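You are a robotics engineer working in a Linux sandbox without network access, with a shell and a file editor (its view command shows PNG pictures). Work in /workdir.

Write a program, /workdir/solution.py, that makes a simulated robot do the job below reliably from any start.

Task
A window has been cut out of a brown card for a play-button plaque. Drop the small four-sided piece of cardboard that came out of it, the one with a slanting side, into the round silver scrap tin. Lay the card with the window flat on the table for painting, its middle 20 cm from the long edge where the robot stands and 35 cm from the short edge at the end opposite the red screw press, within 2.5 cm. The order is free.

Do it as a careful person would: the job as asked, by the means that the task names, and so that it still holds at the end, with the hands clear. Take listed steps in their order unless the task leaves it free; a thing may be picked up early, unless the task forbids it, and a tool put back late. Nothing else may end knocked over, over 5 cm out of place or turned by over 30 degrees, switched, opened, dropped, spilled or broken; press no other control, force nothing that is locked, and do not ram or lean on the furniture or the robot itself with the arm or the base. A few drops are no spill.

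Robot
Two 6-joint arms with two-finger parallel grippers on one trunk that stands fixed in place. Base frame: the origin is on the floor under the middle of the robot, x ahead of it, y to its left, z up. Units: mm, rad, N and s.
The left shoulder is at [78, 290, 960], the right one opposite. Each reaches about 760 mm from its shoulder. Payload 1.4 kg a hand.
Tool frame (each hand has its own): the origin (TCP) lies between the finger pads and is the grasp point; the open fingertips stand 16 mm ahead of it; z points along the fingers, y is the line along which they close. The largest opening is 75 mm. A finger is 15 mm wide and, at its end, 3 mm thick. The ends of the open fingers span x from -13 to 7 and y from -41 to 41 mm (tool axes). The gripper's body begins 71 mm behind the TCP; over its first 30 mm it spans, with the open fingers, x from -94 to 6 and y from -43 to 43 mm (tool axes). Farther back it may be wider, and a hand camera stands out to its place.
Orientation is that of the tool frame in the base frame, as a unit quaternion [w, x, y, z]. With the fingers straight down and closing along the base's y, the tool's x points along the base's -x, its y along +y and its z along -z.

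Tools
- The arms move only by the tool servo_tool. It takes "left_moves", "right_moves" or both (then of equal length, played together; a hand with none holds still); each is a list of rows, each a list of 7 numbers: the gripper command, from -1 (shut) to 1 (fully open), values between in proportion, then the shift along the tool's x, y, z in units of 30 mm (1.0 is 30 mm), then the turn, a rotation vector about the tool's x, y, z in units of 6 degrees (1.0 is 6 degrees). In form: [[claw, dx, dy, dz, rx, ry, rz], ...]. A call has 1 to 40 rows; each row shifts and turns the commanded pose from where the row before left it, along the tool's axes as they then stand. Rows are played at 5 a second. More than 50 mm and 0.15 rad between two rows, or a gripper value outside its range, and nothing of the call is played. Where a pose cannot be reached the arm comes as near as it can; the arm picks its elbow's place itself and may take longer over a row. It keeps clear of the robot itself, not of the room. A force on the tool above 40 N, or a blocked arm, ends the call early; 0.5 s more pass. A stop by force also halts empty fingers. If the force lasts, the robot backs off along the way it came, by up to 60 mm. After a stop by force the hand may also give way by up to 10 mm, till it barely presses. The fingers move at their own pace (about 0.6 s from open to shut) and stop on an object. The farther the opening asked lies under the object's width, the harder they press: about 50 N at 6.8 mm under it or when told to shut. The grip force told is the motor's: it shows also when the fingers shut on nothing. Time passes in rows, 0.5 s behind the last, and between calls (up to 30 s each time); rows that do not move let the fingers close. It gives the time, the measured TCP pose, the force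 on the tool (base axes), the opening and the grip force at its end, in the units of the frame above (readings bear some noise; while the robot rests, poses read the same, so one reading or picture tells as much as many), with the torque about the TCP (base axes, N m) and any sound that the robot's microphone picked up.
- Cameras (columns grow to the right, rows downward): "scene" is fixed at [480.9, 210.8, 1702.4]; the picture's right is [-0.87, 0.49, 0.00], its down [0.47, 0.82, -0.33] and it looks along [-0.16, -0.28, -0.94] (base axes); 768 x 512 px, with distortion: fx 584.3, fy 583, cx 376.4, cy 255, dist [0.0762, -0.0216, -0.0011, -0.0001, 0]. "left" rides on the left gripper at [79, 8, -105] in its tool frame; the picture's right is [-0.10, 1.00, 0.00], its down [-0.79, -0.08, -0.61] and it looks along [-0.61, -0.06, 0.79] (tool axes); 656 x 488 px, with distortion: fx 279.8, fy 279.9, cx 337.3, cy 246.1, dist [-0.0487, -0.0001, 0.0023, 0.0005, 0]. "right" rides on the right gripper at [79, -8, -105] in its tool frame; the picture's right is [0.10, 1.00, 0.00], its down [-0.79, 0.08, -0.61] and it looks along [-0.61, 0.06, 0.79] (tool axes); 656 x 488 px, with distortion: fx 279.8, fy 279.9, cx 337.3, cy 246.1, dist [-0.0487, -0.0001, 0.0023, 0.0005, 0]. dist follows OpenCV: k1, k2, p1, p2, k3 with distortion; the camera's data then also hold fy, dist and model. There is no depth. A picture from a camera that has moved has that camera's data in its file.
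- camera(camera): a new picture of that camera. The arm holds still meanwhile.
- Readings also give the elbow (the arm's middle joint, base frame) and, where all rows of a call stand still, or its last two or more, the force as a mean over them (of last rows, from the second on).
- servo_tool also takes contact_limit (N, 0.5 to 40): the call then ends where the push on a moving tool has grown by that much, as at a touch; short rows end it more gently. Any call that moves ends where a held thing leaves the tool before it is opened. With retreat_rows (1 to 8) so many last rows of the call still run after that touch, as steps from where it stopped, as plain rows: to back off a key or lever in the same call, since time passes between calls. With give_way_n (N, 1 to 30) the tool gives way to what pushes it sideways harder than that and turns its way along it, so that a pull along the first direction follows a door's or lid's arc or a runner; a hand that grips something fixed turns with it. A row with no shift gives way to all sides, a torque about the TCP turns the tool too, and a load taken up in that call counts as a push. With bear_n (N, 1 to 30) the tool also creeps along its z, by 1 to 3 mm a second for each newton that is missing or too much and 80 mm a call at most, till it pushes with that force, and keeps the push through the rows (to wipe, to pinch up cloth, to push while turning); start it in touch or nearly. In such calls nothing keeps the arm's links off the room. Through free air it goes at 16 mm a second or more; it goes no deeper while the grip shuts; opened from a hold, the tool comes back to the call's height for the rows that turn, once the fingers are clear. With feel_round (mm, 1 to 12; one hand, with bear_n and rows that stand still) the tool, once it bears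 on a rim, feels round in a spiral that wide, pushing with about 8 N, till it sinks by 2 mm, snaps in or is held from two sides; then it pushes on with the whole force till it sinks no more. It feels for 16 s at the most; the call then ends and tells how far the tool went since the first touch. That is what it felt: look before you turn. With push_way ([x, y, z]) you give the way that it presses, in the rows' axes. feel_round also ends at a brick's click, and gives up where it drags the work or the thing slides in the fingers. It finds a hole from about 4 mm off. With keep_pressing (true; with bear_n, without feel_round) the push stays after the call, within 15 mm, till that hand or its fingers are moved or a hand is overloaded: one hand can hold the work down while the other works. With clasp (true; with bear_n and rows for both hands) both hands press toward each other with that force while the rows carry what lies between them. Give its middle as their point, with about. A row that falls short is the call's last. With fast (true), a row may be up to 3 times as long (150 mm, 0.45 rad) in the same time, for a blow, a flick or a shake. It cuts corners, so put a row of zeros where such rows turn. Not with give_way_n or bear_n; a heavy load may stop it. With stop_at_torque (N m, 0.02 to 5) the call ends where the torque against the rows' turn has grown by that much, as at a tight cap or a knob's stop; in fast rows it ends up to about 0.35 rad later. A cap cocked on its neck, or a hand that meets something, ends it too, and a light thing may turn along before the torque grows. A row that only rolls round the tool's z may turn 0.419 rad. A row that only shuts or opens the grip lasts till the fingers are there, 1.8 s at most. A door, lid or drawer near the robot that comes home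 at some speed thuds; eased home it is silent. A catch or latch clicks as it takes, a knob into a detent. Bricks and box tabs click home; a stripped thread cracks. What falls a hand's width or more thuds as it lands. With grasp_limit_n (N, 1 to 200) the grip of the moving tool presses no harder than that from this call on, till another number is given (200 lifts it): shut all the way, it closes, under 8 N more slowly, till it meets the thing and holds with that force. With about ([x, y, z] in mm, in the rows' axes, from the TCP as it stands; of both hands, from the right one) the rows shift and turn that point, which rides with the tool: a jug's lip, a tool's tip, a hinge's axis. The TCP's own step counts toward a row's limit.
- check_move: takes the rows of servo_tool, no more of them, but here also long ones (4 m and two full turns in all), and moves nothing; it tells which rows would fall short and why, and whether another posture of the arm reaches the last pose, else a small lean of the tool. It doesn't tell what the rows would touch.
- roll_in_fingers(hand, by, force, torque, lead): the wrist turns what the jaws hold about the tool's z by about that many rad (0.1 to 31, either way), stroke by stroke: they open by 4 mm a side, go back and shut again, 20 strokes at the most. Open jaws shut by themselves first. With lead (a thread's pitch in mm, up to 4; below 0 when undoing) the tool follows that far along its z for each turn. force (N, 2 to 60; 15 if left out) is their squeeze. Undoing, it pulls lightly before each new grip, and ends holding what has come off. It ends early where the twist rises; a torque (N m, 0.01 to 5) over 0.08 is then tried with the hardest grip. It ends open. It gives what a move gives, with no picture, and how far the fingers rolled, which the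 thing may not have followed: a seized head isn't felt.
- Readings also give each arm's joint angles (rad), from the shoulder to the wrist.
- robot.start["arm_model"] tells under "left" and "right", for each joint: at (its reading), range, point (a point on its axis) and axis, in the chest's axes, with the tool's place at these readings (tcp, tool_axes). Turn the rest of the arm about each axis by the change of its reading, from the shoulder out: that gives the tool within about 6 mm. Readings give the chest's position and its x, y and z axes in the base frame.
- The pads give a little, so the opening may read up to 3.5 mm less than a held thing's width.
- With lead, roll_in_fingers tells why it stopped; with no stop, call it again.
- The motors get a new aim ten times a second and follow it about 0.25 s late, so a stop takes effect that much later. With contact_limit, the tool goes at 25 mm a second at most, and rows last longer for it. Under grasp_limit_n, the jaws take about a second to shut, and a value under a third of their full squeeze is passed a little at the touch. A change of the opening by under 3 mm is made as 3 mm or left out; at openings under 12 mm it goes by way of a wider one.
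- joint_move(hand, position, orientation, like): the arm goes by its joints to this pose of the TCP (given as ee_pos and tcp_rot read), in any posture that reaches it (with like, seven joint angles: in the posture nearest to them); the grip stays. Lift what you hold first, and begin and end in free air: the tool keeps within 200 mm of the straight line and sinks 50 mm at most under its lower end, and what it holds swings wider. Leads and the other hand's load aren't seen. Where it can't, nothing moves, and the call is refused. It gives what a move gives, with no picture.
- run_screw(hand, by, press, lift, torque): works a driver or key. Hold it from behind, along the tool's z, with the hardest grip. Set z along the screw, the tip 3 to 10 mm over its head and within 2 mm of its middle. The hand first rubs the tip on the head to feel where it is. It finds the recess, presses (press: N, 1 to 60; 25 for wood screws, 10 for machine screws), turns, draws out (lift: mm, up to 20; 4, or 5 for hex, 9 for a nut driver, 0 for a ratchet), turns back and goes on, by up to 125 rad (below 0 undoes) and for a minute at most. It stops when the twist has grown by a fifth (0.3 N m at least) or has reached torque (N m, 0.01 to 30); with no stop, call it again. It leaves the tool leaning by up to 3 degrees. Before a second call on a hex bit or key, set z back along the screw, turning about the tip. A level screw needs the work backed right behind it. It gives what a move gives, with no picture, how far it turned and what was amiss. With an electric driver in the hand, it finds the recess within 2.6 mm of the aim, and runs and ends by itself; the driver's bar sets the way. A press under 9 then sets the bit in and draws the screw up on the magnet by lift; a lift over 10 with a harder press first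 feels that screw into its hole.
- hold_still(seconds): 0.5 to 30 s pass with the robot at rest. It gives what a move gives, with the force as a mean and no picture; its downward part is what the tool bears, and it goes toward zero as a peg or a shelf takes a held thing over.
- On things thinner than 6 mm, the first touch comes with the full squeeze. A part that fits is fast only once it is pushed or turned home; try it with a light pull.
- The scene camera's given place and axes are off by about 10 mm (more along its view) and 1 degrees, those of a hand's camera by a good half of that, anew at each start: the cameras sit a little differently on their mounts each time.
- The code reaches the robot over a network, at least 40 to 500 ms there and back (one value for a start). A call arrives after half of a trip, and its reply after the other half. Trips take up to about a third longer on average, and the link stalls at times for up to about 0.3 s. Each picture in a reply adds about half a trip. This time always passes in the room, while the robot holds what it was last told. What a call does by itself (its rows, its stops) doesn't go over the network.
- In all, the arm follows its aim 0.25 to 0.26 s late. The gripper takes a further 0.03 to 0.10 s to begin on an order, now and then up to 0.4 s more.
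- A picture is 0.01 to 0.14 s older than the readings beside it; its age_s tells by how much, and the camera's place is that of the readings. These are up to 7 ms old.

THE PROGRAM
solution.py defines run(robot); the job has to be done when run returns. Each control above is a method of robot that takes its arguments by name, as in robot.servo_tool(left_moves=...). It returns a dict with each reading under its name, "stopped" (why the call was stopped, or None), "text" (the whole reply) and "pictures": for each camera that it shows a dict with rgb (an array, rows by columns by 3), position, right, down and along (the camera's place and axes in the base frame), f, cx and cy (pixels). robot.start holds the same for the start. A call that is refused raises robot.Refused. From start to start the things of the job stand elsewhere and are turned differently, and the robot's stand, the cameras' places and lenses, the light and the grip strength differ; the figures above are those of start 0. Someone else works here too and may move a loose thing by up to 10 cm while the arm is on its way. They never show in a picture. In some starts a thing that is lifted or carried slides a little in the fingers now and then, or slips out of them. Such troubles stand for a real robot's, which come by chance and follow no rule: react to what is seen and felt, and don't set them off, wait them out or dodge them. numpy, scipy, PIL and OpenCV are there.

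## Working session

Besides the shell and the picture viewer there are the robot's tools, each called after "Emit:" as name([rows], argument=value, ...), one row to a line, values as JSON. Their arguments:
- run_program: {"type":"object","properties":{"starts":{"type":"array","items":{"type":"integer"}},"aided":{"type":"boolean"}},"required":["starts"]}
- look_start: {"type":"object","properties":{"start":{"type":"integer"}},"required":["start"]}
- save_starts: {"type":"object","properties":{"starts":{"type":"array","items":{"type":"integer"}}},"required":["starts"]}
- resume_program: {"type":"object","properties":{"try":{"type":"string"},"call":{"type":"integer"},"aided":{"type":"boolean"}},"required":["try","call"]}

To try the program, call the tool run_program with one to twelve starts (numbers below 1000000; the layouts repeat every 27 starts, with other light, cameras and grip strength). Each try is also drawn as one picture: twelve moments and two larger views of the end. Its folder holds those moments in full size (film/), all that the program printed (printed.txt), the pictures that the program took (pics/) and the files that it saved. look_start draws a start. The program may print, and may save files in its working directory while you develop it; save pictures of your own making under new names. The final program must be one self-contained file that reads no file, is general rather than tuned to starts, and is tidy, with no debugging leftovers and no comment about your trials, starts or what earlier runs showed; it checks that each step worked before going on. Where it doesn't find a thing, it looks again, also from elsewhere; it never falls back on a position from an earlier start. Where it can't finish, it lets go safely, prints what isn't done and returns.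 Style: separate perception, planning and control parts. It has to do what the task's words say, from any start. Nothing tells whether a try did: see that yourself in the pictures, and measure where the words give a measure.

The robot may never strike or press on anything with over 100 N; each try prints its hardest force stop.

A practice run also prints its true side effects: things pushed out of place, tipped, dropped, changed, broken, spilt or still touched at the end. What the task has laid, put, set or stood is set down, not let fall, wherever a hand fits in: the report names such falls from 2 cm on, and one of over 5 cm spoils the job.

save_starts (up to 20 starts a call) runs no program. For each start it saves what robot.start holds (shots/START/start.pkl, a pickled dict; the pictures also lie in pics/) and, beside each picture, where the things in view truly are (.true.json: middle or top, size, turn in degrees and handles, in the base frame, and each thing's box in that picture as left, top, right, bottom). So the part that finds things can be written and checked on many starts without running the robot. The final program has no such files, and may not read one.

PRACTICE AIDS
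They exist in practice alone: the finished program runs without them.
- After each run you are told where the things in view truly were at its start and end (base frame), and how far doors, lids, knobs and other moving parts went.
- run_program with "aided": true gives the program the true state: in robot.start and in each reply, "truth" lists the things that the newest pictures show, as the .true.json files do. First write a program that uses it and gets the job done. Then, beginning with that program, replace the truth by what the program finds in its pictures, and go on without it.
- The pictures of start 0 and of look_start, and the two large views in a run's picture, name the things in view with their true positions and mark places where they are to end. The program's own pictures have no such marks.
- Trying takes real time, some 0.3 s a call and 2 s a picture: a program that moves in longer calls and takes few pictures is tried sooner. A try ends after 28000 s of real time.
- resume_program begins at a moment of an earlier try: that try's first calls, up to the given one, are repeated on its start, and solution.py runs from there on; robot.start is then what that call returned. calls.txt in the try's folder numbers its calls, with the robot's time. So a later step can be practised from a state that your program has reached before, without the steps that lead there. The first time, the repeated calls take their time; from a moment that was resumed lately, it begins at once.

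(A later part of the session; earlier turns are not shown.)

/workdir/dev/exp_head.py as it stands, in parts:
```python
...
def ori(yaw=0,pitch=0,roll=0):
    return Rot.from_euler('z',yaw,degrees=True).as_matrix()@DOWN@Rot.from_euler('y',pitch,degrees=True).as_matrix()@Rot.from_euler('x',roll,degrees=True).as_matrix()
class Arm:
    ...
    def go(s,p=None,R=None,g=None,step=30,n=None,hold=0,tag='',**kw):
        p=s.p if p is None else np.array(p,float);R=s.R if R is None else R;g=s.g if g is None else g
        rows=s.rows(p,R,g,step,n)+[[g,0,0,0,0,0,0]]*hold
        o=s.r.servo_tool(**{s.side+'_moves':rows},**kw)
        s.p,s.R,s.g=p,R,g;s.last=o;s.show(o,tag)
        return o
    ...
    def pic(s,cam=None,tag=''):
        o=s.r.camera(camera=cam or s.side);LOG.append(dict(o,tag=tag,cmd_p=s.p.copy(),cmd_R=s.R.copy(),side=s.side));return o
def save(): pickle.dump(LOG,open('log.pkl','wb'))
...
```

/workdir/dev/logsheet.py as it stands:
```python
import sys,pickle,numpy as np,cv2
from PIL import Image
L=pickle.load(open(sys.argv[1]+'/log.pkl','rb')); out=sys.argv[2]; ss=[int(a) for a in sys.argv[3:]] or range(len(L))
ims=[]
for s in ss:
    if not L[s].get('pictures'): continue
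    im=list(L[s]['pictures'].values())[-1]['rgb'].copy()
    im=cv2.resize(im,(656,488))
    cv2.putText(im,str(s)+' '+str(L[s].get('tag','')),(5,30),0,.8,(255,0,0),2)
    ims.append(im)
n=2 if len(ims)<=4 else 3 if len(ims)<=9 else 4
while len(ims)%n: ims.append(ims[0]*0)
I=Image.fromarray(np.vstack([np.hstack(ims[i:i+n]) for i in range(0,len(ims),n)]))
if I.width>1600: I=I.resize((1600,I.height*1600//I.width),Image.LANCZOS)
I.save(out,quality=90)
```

View /workdir/view/a.jpg

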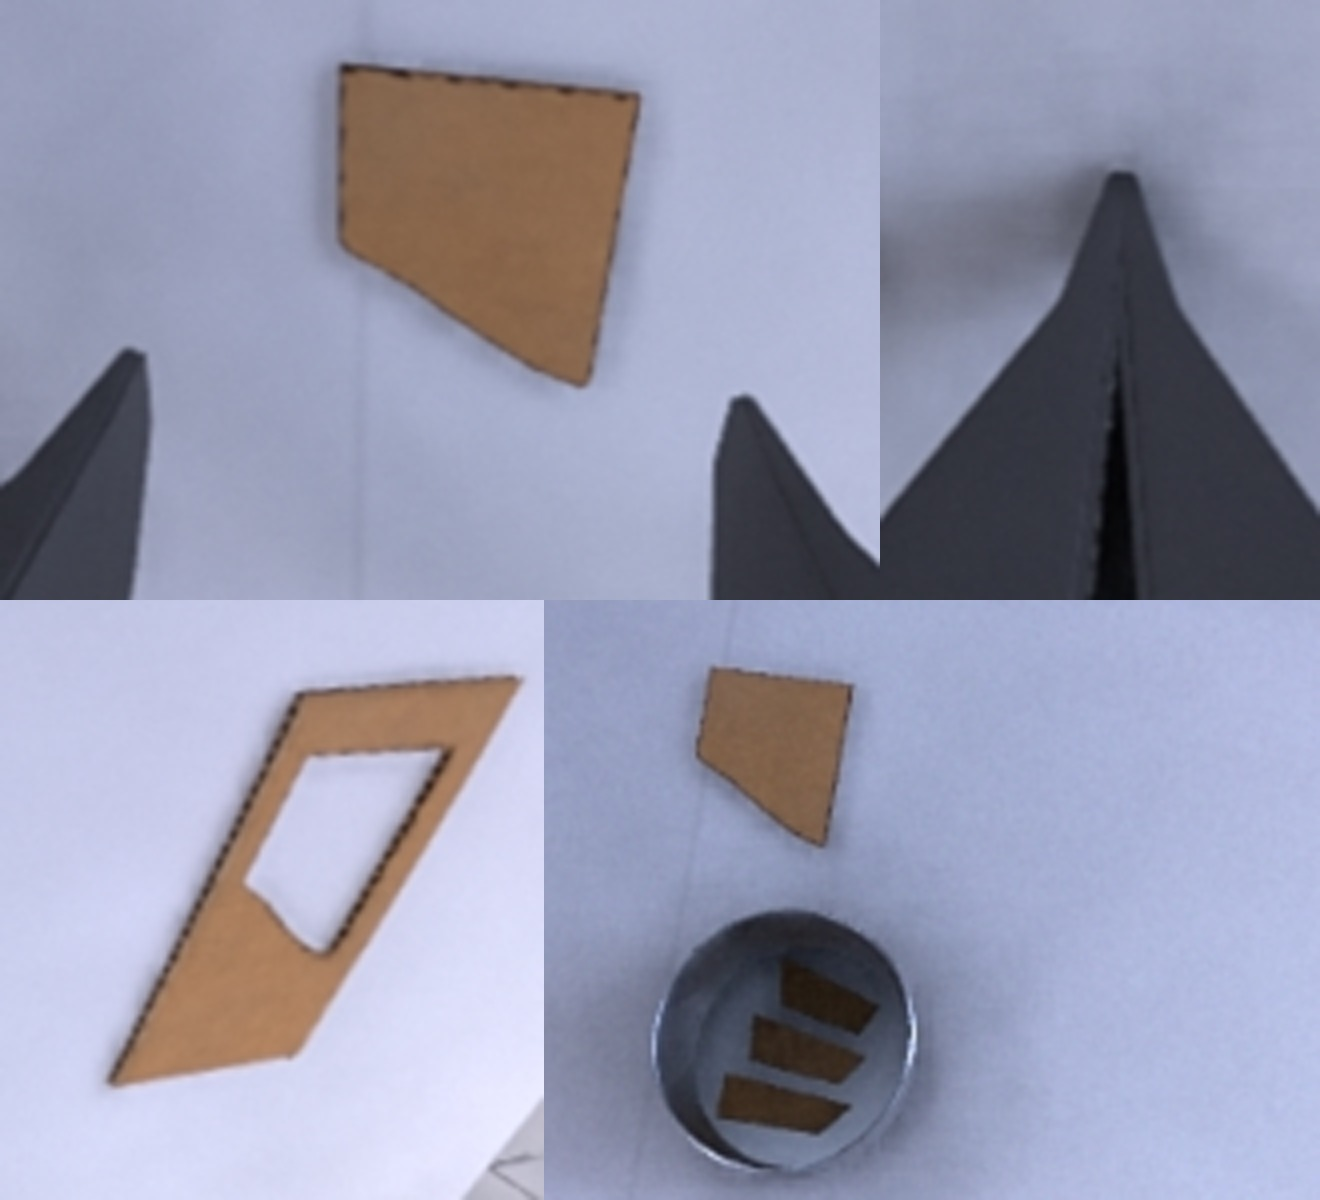

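```bash
cd /workdir; cat > dev/lib0.py <<'E'
import numpy as np, cv2, pickle, json
from scipy import ndimage
from scipy.optimize import least_squares
from scipy.spatial.transform import Rotation as Rot
def q2R(q): return Rot.from_quat([q[1],q[2],q[3],q[0]]).as_matrix()
class View:
    def __init__(s,p):
        s.rgb=p['rgb'];s.K=np.array([[p['f'],0,p['cx']],[0,p['fy'],p['cy']],[0,0,1.]]);s.dist=np.array(p['dist'],float);s.f=p['f']
        s.R=Rot.from_matrix(np.array([p['right'],p['down'],p['along']]).T).as_matrix();s.p=np.array(p['position'],float)
    def norm(s,px):
        return cv2.undistortPointsIter(np.asarray(px,float).reshape(-1,1,2),s.K,s.dist,None,None,(3,30,1e-9)).reshape(-1,2)
    def pix(s,P,R=None,p=None):
        R=s.R if R is None else R;p=s.p if p is None else p
        c=(np.atleast_2d(P)-p)@R
        return cv2.projectPoints(c,np.zeros(3),np.zeros(3),s.K,s.dist)[0].reshape(-1,2)
def hit(n,R,p,z):
    d=np.c_[n,np.ones(len(n))]@R.T
    return p+d*((z-p[2])/d[:,2])[:,None]
def outlines(v):
    im=cv2.GaussianBlur(v.rgb.astype(np.float32),(0,0),0.7)
    r,g,b=im[...,0],im[...,1],im[...,2]
    m=(((r-b)/(r+b+20)>0.13)&(r>70)).astype(np.uint8)
    n,lab,st,_=cv2.connectedComponentsWithStats(m)
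    out=[]
    for i in range(1,n):
        if st[i,4]<120: continue
        cs,_=cv2.findContours((lab==i).astype(np.uint8),cv2.RETR_CCOMP,cv2.CHAIN_APPROX_NONE)
        pts=[]
        for c in cs:
            c=c[:,0].astype(float)
            if len(c)<20: continue
            c=ndimage.gaussian_filter1d(c,1.5,axis=0,mode='wrap')
            t=np.roll(c,-2,0)-np.roll(c,2,0);t/=np.linalg.norm(t,axis=1)[:,None]+1e-9
            nn=np.c_[-t[:,1],t[:,0]]
            s=np.arange(-3,6.01,0.25)
            q=c[:,None]+nn[:,None]*s[None,:,None]
            prof=ndimage.map_coordinates(b,[q[...,1],q[...,0]],order=1,cval=0)
            gr=np.diff(prof,axis=1);sm=(s[1:]+s[:-1])/2
            pk=gr.argmax(1)
            w=np.clip(gr-0.3*gr.max(1)[:,None],0,None)*(abs(sm[None]-sm[pk][:,None])<2)
            pos=(w*sm).sum(1)/(w.sum(1)+1e-9)
            ok=(prof[:,-6:].min(1)>1.45*prof[:,:4].mean(1))&(pos>-1.5)&(pos<4)&(prof[:,-6:].min(1)>110)
            pts.append((c+nn*pos[:,None])[ok])
        if pts and sum(map(len,pts))>30: out.append(np.vstack(pts))
    return out
def poly_res(n,loops,R,p,z0,th,f):
    A=np.vstack(loops);B=np.vstack([np.roll(l,-1,0) for l in loops])
    e=B-A;no=np.c_[e[:,1],-e[:,0]]
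    h=z0+np.where(((p[:2]-A)*no).sum(1)>0,0,th)
    a=(np.c_[A,h]-p)@R;b=(np.c_[B,h]-p)@R
    a=a[:,:2]/a[:,2:];b=b[:,:2]/b[:,2:]
    e=b-a;L=np.linalg.norm(e,axis=1);e=e/L[:,None]
    d=n[:,None]-a[None];t=(d*e).sum(2);s=d[...,0]*e[:,1]-d[...,1]*e[:,0]
    over=np.maximum(0,np.maximum(-t,t-L))
    k=(s*s+over*over).argmin(1);i=np.arange(len(n))
    return f*np.sign(s[i,k])*np.hypot(s[i,k],over[i,k])*-1,k
E
cat > dev/shape.py <<'E'
from lib0 import *
import sys
PIECE=np.array([[-28.5,-24.5],[3.5,-24.5],[28.5,24.5],[-28.5,24.5]])
CARD=np.array([[-54,-35.5],[54,-35.5],[54,35.5],[-54,35.5]]);WIN=(PIECE+[-12,0])[::-1]
obs=[]
def add(v,pc,cc,tag):
    o=outlines(v);got={}
    for name,c in (('piece',pc),('card',cc)):
        best=None
        for q in o:
            n=v.norm(q);h=hit(n,v.R,v.p,762)[:,:2];d=np.linalg.norm(h.mean(0)-c[:2])
            if d<55 and (best is None or len(n)>len(best)): best=n
        if best is not None and len(best)>(70 if name=='piece' else 150): got[name]=best[::2]
    if len(got)==2: obs.append((v,got,np.array(pc[:2]),np.array(cc[:2]),tag))
L=pickle.load(open('../runs/004_start0/log.pkl','rb'))
for i,l in enumerate(L[1:-1]): add(View(l['pictures']['right']),[424,-90],[450,220],f'e{i+1}')
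for s in range(40):
    d=pickle.load(open(f'../shots/{s}/start.pkl','rb'))
    T={t['name']:t for c in ('scene','left','right') for t in json.load(open(f'../shots/{s}/pics/000_{c}.true.json'))['things']}
    for c in ('scene','left','right'): add(View(d['pictures'][c]),T['cardboard cut-out']['centre'],T['window card']['centre'],f'{s}{c}')
print(len(obs))
def pose(v,x): return Rot.from_rotvec(x[:3]*.01).as_matrix()@v.R,v.p+x[3:6]
def res(x,o,sh):
    v,g,pc,cc,_=o;R,p=pose(v,x)
    return np.r_[poly_res(g['piece'],[sh[0]+pc],R,p,760,sh[3],v.f)[0],poly_res(g['card'],[sh[1]+cc,sh[2]+cc],R,p,760,sh[3],v.f)[0]]-sh[4]
X=[]
sh=(PIECE,CARD,WIN,3.,0.)
for o in obs:
    v,g,pc,cc,_=o
    def r0(x):
        R,p=pose(v,x)
        return np.r_[hit(g['piece'],R,p,762)[:,:2].mean(0)-pc+[4,-2],hit(g['card'],R,p,762)[:,:2].mean(0)-cc+[4,0],x[:3]/4,x[3:]/6]
    x=least_squares(r0,np.zeros(6)).x
    for fs in (3,.5): x=least_squares(lambda x:np.r_[res(x,o,sh),x/20],x,loss='cauchy',f_scale=fs).x
    X.append(x)
pickle.dump((obs,X),open('/tmp/obs.pkl','wb'))
import matplotlib
E
cd dev; time python3 shape.py; python3 - <<'E'
from lib0 import *
obs,X=pickle.load(open('/tmp/obs.pkl','rb'))
im=np.full((900,1500,3),255,np.uint8)
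for o,x in zip(obs,X):
    v,g,pc,cc,tag=o
    if 'scene' not in tag: continue
    R,p=Rot.from_rotvec(x[:3]*.01).as_matrix()@v.R,v.p+x[3:6]
    for n,c,off in ((g['piece'],pc,(270,450)),(g['card'],cc,(1020,450))):
        h=(hit(n,R,p,761.5)[:,:2]-c)*8+off
        for q in h: cv2.circle(im,(int(q[0]),int(q[1])),1,(0,0,0),-1)
for off in ((270,450),(1020,450)):
    for k in range(-50,60,10):
        cv2.line(im,(off[0]+8*k,130),(off[0]+8*k,770),(255,200,200));cv2.line(im,(off[0]-250,off[1]+8*k),(off[0]+450,off[1]+8*k),(255,200,200))
cv2.imwrite('../view/a.png',im[120:780])
E
```

```text
90Traceback (most recent call last):
  File "/workdir/dev/shape.py", line 37, in <module>
    import matplotlib
ModuleNotFoundError: No module named 'matplotlib'

real	0m8.111s
user	0m6.605s
sys	0m1.112s
```

View /workdir/view/a.png

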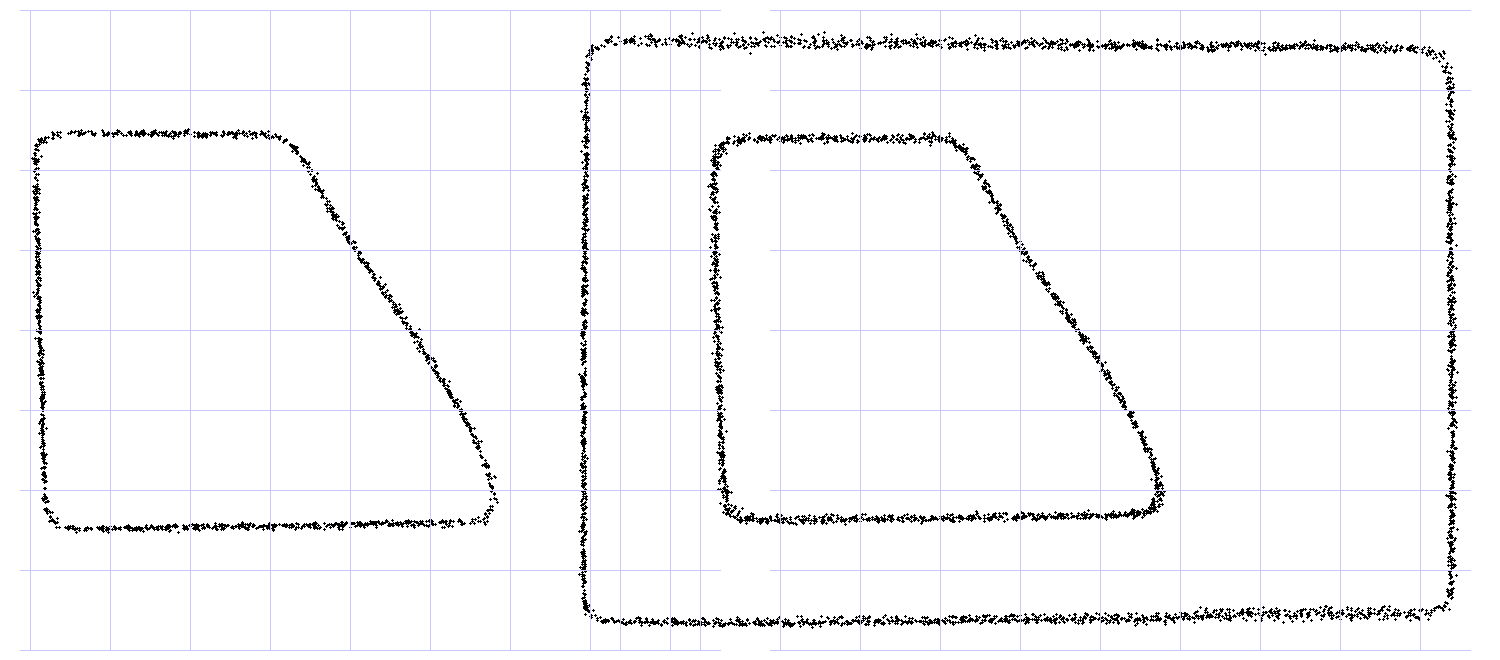

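```bash
cd /workdir/dev; cat > shape2.py <<'E'
from lib0 import *
from scipy.sparse import lil_matrix
obs,X=pickle.load(open('/tmp/obs.pkl','rb'))
P0=np.array([[-29,-24.5],[2.5,-24.5],[9,-12],[23,8],[29,23.5],[-28,24.7]])
C0=np.array([[-54,-35.7],[54,-35],[54,35],[-54,36]]);W0=(P0+[-10,0])[::-1]
def unpack(s): return (s[:12].reshape(-1,2),s[12:20].reshape(-1,2),s[20:32].reshape(-1,2),s[32],s[33],s[34])
def pose(v,x): return Rot.from_rotvec(x[:3]*.01).as_matrix()@v.R,v.p+x[3:6]
def res(x,o,sh):
    v,g,pc,cc,tag=o;R,p=pose(v,x)
    return np.r_[poly_res(g['piece'],[sh[0]+pc],R,p,760,sh[3],v.f)[0],poly_res(g['card'],[sh[1]+cc,sh[2]+cc],R,p,760,sh[3],v.f)[0]]-(sh[5] if 'scene' in tag else sh[4])
s0=np.r_[P0.ravel(),C0.ravel(),W0.ravel(),3,0,0]
keep=[i for i,(o,x) in enumerate(zip(obs,X)) if np.median(abs(res(x,o,unpack(s0))))<.6]
print(len(keep),[obs[i][4] for i in range(len(obs)) if i not in keep])
obs=[obs[i] for i in keep];X=[X[i] for i in keep]
def rob(r): return np.sign(r)*np.sqrt(np.log1p((r/.25)**2))
def gauge(s):
    sh=unpack(s)
    return np.r_[(sh[0].max(0)+sh[0].min(0))*3,(sh[1].max(0)+sh[1].min(0))*3,(s-s0)*.3]
def one(x,o,s): return np.r_[rob(res(x,o,unpack(s))),x/([1,1,1,8,8,12] if 'scene' in o[4] else [6,6,6,12,12,12])]
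s=s0.copy()
for it in range(25):
    H=np.zeros((35,35));b=np.zeros(35);st=[];tot=0
    for o,x in zip(obs,X):
        r=one(x,o,s);tot+=r@r
        Jx=np.array([(one(x+1e-4*e,o,s)-r)/1e-4 for e in np.eye(6)]).T
        Js=np.array([(one(x,o,s+1e-4*e)-r)/1e-4 for e in np.eye(35)]).T
        Jx=np.clip(Jx,-100,100);Js=np.clip(Js,-100,100)
        A=np.linalg.inv(Jx.T@Jx);B=Jx.T@Js
        H+=Js.T@Js-B.T@A@B;b+=Js.T@r-B.T@A@(Jx.T@r);st.append((A,B,Jx.T@r))
    r=gauge(s);J=np.array([(gauge(s+1e-4*e)-r)/1e-4 for e in np.eye(35)]).T
    H+=J.T@J;b+=J.T@r
    ds=-np.linalg.solve(H,b)*.7;s+=ds
    X=[x-.7*A@(g+B@ds/.7) for x,(A,B,g) in zip(X,st)]
print(tot,[np.round(a,2).tolist() for a in unpack(s)])
pickle.dump((obs,X,s),open('/tmp/obs2.pkl','wb'))
np.set_printoptions(suppress=True,linewidth=200)
for k in ('e','scene','left','right'):
    E=[]
    for o,x in zip(obs,X):
        if (o[4][0]=='e') if k=='e' else o[4].endswith(k):
            e=np.r_[np.degrees(x[:3]*.01),x[3:]];E.append(e)
            if k=='e': print(o[4],o[0].p.round(),e.round(1),np.median(abs(res(x,o,unpack(s)))).round(2))
    print(k,len(E),'mean',np.mean(E,0).round(1),'sd',np.std(E,0).round(1),'max',np.abs(E).max(0).round(1))
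E
time python3 shape2.py
```

```text
76 ['e3', 'e7', 'e12', '0left', '1left', '10left', '11left', '13left', '16left', '17left', '24left', '27left', '33left', '38left']
4184.551998080201 [[[-29.52, -24.64], [2.09, -24.62], [8.68, -13.15], [24.24, 10.39], [29.41, 23.62], [-27.95, 24.69]], [[-53.99, -36.18], [53.91, -35.69], [54.21, 34.25], [-54.15, 36.21]], [[-36.8, 23.74], [19.19, 22.6], [14.78, 10.35], [-0.41, -12.56], [-7.51, -24.65], [-38.38, -24.47]], 2.41, -0.2, -0.04]
e1 [ 336. -104. 1069.] [-0.5 -0.4 -1.6  1.   6.2  3. ] 0.09
e2 [ 338. -103. 1014.] [-0.6 -0.3 -1.6  0.6  5.8  2.1] 0.08
e5 [ 338. -103. 1000.] [-0.6 -0.3 -1.5  0.6  6.   1.8] 0.09
e6 [ 280. -102. 1004.] [-0.7 -0.4 -1.6 -0.   5.6  2. ] 0.09
e9 [ 328.  -65. 1006.] [-0.6 -0.4 -1.6  0.7  6.   2. ] 0.08
e10 [ 345. -139. 1000.] [-0.6 -0.1 -1.3 -3.1  5.7  2.9] 0.08
e15 [ 314. -111.  985.] [-0.6 -0.  -1.4 -1.1  5.8  3.1] 0.08
e 7 mean [-0.6 -0.3 -1.5 -0.2  5.9  2.4] sd [0.1 0.2 0.1 1.4 0.2 0.5] max [0.7 0.4 1.6 3.1 6.2 3.1]
scene 35 mean [ 0.3  0.   0.2  2.9 -2.7  0.5] sd [ 0.6  0.4  0.5  5.   6.3 10. ] max [ 1.3  0.9  1.4 12.5 17.6 21.9]
left 12 mean [ 0.4 -0.2  0.1 -2.   1.8  2.2] sd [ 1.4  3.   3.1  6.4  7.  10.8] max [ 3.1  4.5  6.7 13.9 11.4 24.6]
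right 22 mean [-0.5 -1.5  0.3 -1.9  2.4 -2. ] sd [1.4 1.5 1.5 6.3 4.6 6. ] max [ 3.2  3.8  2.6 16.5 11.1 14.5]
real	0m22.534s
user	0m22.385s
sys	0m0.173s
```

```bash
cd /workdir/dev; cat > tips.py <<'E'
from lib0 import *
np.set_printoptions(suppress=True,linewidth=200,precision=2)
def tip(v,guess):
    g=v.rgb.astype(np.float32).max(2)
    x0,y0=int(guess[0])-35,int(guess[1])-35
    w=cv2.resize(g[y0:y0+90,x0:x0+70],None,fx=4,fy=4,interpolation=cv2.INTER_CUBIC)
    lo,hi=np.percentile(w,4),np.percentile(w,70)
    n,lab,st,_=cv2.connectedComponentsWithStats((w<(lo+hi)/2).astype(np.uint8))
    k=[i for i in range(1,n) if st[i,1]+st[i,3]==w.shape[0]]
    k=max(k,key=lambda i:st[i,4]);ys,xs=np.nonzero(lab==k);top=ys.min()
    sel=ys<top+8
    return np.array([(xs[sel].mean()+.5)/4-.5+x0,(top)/4-.5+y0]),sel.sum()/16
for side in('left','right'):
    A=[]
    for s in range(40):
        d=pickle.load(open(f'../shots/{s}/start.pkl','rb'));v=View(d['pictures'][side])
        R=q2R(d[side+'_tcp_rot']);p=np.array(d[side+'_ee_pos'])
        Rc,pc=R.T@v.R,R.T@(v.p-p);row=[]
        for sg in(-1,1):
            t,a=tip(v,v.pix(p+R@[5,sg*39,16])[0]);row+=list(hit(v.norm(t),Rc,pc,16)[0,:2])+[a]
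        A.append(row+[row[4]-row[1],row[3]-row[0]]+list(pc))
    A=np.array(A);print(side,'median',np.median(A,0),'\n mad',1.48*np.median(abs(A-np.median(A,0)),0),'\n max',abs(A-np.median(A,0)).max(0))
E
python3 tips.py
cd ..; cat > dev/exp2.py <<'E'
def run(robot):
    a=Arm(robot,'right');b=Arm(robot,'left')
    a.go([290,-380,980],ori(0,-25));a.pic()
    a.go([290,-420,980],ori(-35,-25));a.pic()
    a.go([260,-450,980],ori(-70,-55));a.pic()
    b.go([290,380,980],ori(0,-25));b.pic()
    b.go([420,260,950],ori(0,-5));b.pic()
    b.go([400,240,950],ori(40,-5));b.pic()
    save()
E
cat dev/exp_head.py dev/exp2.py > solution.py
```

```text
left median [   5.92  -38.57    9.75    6.01   40.55    9.09   78.62    0.64   79.12    7.88 -105.3 ] 
 mad [3.41 2.82 0.6  5.47 5.27 1.43 3.48 1.55 0.48 0.5  0.21] 
 max [10.3  14.75 20.25 18.81 11.79 56.72 15.61 18.23  0.82  0.88  0.8 ]
right median [   4.76  -39.78    8.94    4.73   40.19    9.62   79.06   -0.02   79.16   -7.71 -104.89] 
 mad [3.43 5.13 0.55 3.35 5.86 0.93 4.16 0.67 0.32 0.29 0.13] 
 max [14.95 11.1   1.81 21.94 15.55  4.81 14.04 24.63  1.34  0.58  1.69]
```

Emit:
run_program(starts=[0,18])

```text
start 0: the program ran to its end; ended at 14 s after 12 calls; force stops 0; side effects: none; picture: runs/005_start0/film.png
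truly, at the start (base frame, mm): cardboard cut-out middle [424.0, -90.0, 761.0], turned -90.0 degrees; scrap tin middle [504.0, -230.0, 781.0], turned 157.0 degrees; window card middle [450.0, 220.0, 761.0], turned -90.0 degrees; front strip top [450.0, -400.0, 760.0], turned -90.0 degrees; cardboard offcut middle [499.0, -247.0, 765.0], turned 165.0 degrees; cardboard offcut middle [504.0, -230.0, 765.0], turned 159.0 degrees; cardboard offcut middle [510.0, -213.0, 765.0], turned 153.0 degrees; sponge middle [650.0, 325.0, 776.0]
truly, at the end (base frame, mm): cardboard cut-out middle [424.0, -90.0, 761.0], turned -90.0 degrees; scrap tin middle [504.0, -230.0, 781.0], turned 157.0 degrees; window card middle [450.0, 220.0, 761.0], turned -90.0 degrees; front strip top [450.0, -400.0, 760.0], turned -90.0 degrees; sponge middle [650.0, 325.0, 776.0]; cardboard offcut middle [499.0, -247.0, 765.0], turned 165.0 degrees; face card middle [695.0, 75.0, 761.0], turned -96.0 degrees; cardboard offcut middle [504.0, -230.0, 765.0], turned 159.0 degrees; cardboard offcut middle [510.0, -213.0, 765.0], turned 153.0 degrees
 t 2.3 cmd [ 290. -380.  980.] d [0.7 0.1 2.1] dR [ 0.1  0.5 -0. ] F [5.2, 1.0, 2.8] T [-0.01, 0.11, -0.07] op 75.0 0.0  
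 t 4.5 cmd [ 290. -420.  980.] d [-1.9  3.7 -2.5] dR [-0.4  0.5 -0.8] F [-4.0, 4.4, -4.2] T [0.02, 0.01, 0.0] op 75.0 0.2  
 t 6.8 cmd [ 260. -450.  980.] d [ 1.1  1.3 -0.1] dR [-0.4  0.2 -0.3] F [2.0, -1.2, 2.3] T [0.06, 0.13, 0.13] op 75.0 0.0  
 t 9.4 cmd [290. 380. 980.] d [ 0.3  2.8 -1.5] dR [-0.3  0.6 -0.4] F [0.2, -1.4, 0.4] T [0.02, 0.08, 0.06] op 75.0 0.0  
 t 11.6 cmd [420. 260. 950.] d [-4.1  1.7  0.5] dR [ 0.1 -0.6  0.3] F [-8.2, 1.8, -2.4] T [-0.06, -0.03, -0.08] op 75.0 0.1  
 t 13.7 cmd [400. 240. 950.] d [ 0.6  0.4 -2.6] dR [-0.1  0.5  0.1] F [8.0, -0.4, 1.8] T [-0.06, 0.02, -0.1] op 75.0 0.2

start 18: the program ran to its end; ended at 13 s after 12 calls; force stops 0; side effects: none; picture: runs/005_start18/film.png
truly, at the start (base frame, mm): cardboard cut-out middle [574.0, -40.0, 761.0], turned -90.0 degrees; scrap tin middle [654.0, -51.0, 781.0], turned -95.0 degrees; window card middle [600.0, 270.0, 761.0], turned -90.0 degrees; front strip top [600.0, -350.0, 760.0], turned -90.0 degrees; cardboard offcut middle [636.0, -51.0, 765.0], turned -99.0 degrees
truly, at the end (base frame, mm): cardboard cut-out middle [574.0, -40.0, 761.0], turned -90.0 degrees; scrap tin middle [654.0, -51.0, 781.0], turned -95.0 degrees; window card middle [600.0, 270.0, 761.0], turned -90.0 degrees; cardboard offcut middle [636.0, -51.0, 765.0], turned -99.0 degrees; cardboard offcut middle [654.0, -51.0, 765.0], turned -93.0 degrees; cardboard offcut middle [672.0, -51.0, 765.0], turned -87.0 degrees
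 t 1.4 cmd [ 290. -380.  980.] d [-1.3 -2.2  0.3] dR [ 0.2  0.5 -0. ] F [0.4, 1.0, 0.1] T [-0.02, 0.08, -0.02] op 75.0 0.1  
 t 3.5 cmd [ 290. -420.  980.] d [-3.1  2.9 -2.2] dR [-0.4  0.5 -0.6] F [-1.9, 1.8, -1.7] T [0.0, 0.02, 0.09] op 75.0 0.1  
 t 5.8 cmd [ 260. -450.  980.] d [-0.2  0.2 -0.2] dR [-0.2  0.5 -0.4] F [1.5, -1.3, 2.8] T [0.06, 0.1, 0.06] op 75.0 0.1  
 t 8.5 cmd [290. 380. 980.] d [-0.1  0.1  1.1] dR [-0.2  0.5  0. ] F [1.1, -0.2, 1.4] T [0.02, 0.09, 0.07] op 75.0 0.1  
 t 10.6 cmd [420. 260. 950.] d [-1.7  0.9  1.4] dR [ 0.4 -0.6  0.3] F [-5.7, 0.9, -2.5] T [-0.04, -0.01, -0.06] op 75.0 0.0  
 t 12.8 cmd [400. 240. 950.] d [-0.7  0.4 -2.3] dR [-0.   0.7  0.1] F [0.4, 0.6, 0.1] T [-0.06, 0.01, -0.03] op 75.0 0.0
```

```bash
cd /workdir; python3 dev/logsheet.py runs/005_start18 view/a.jpg
```

```text
(no output)
```

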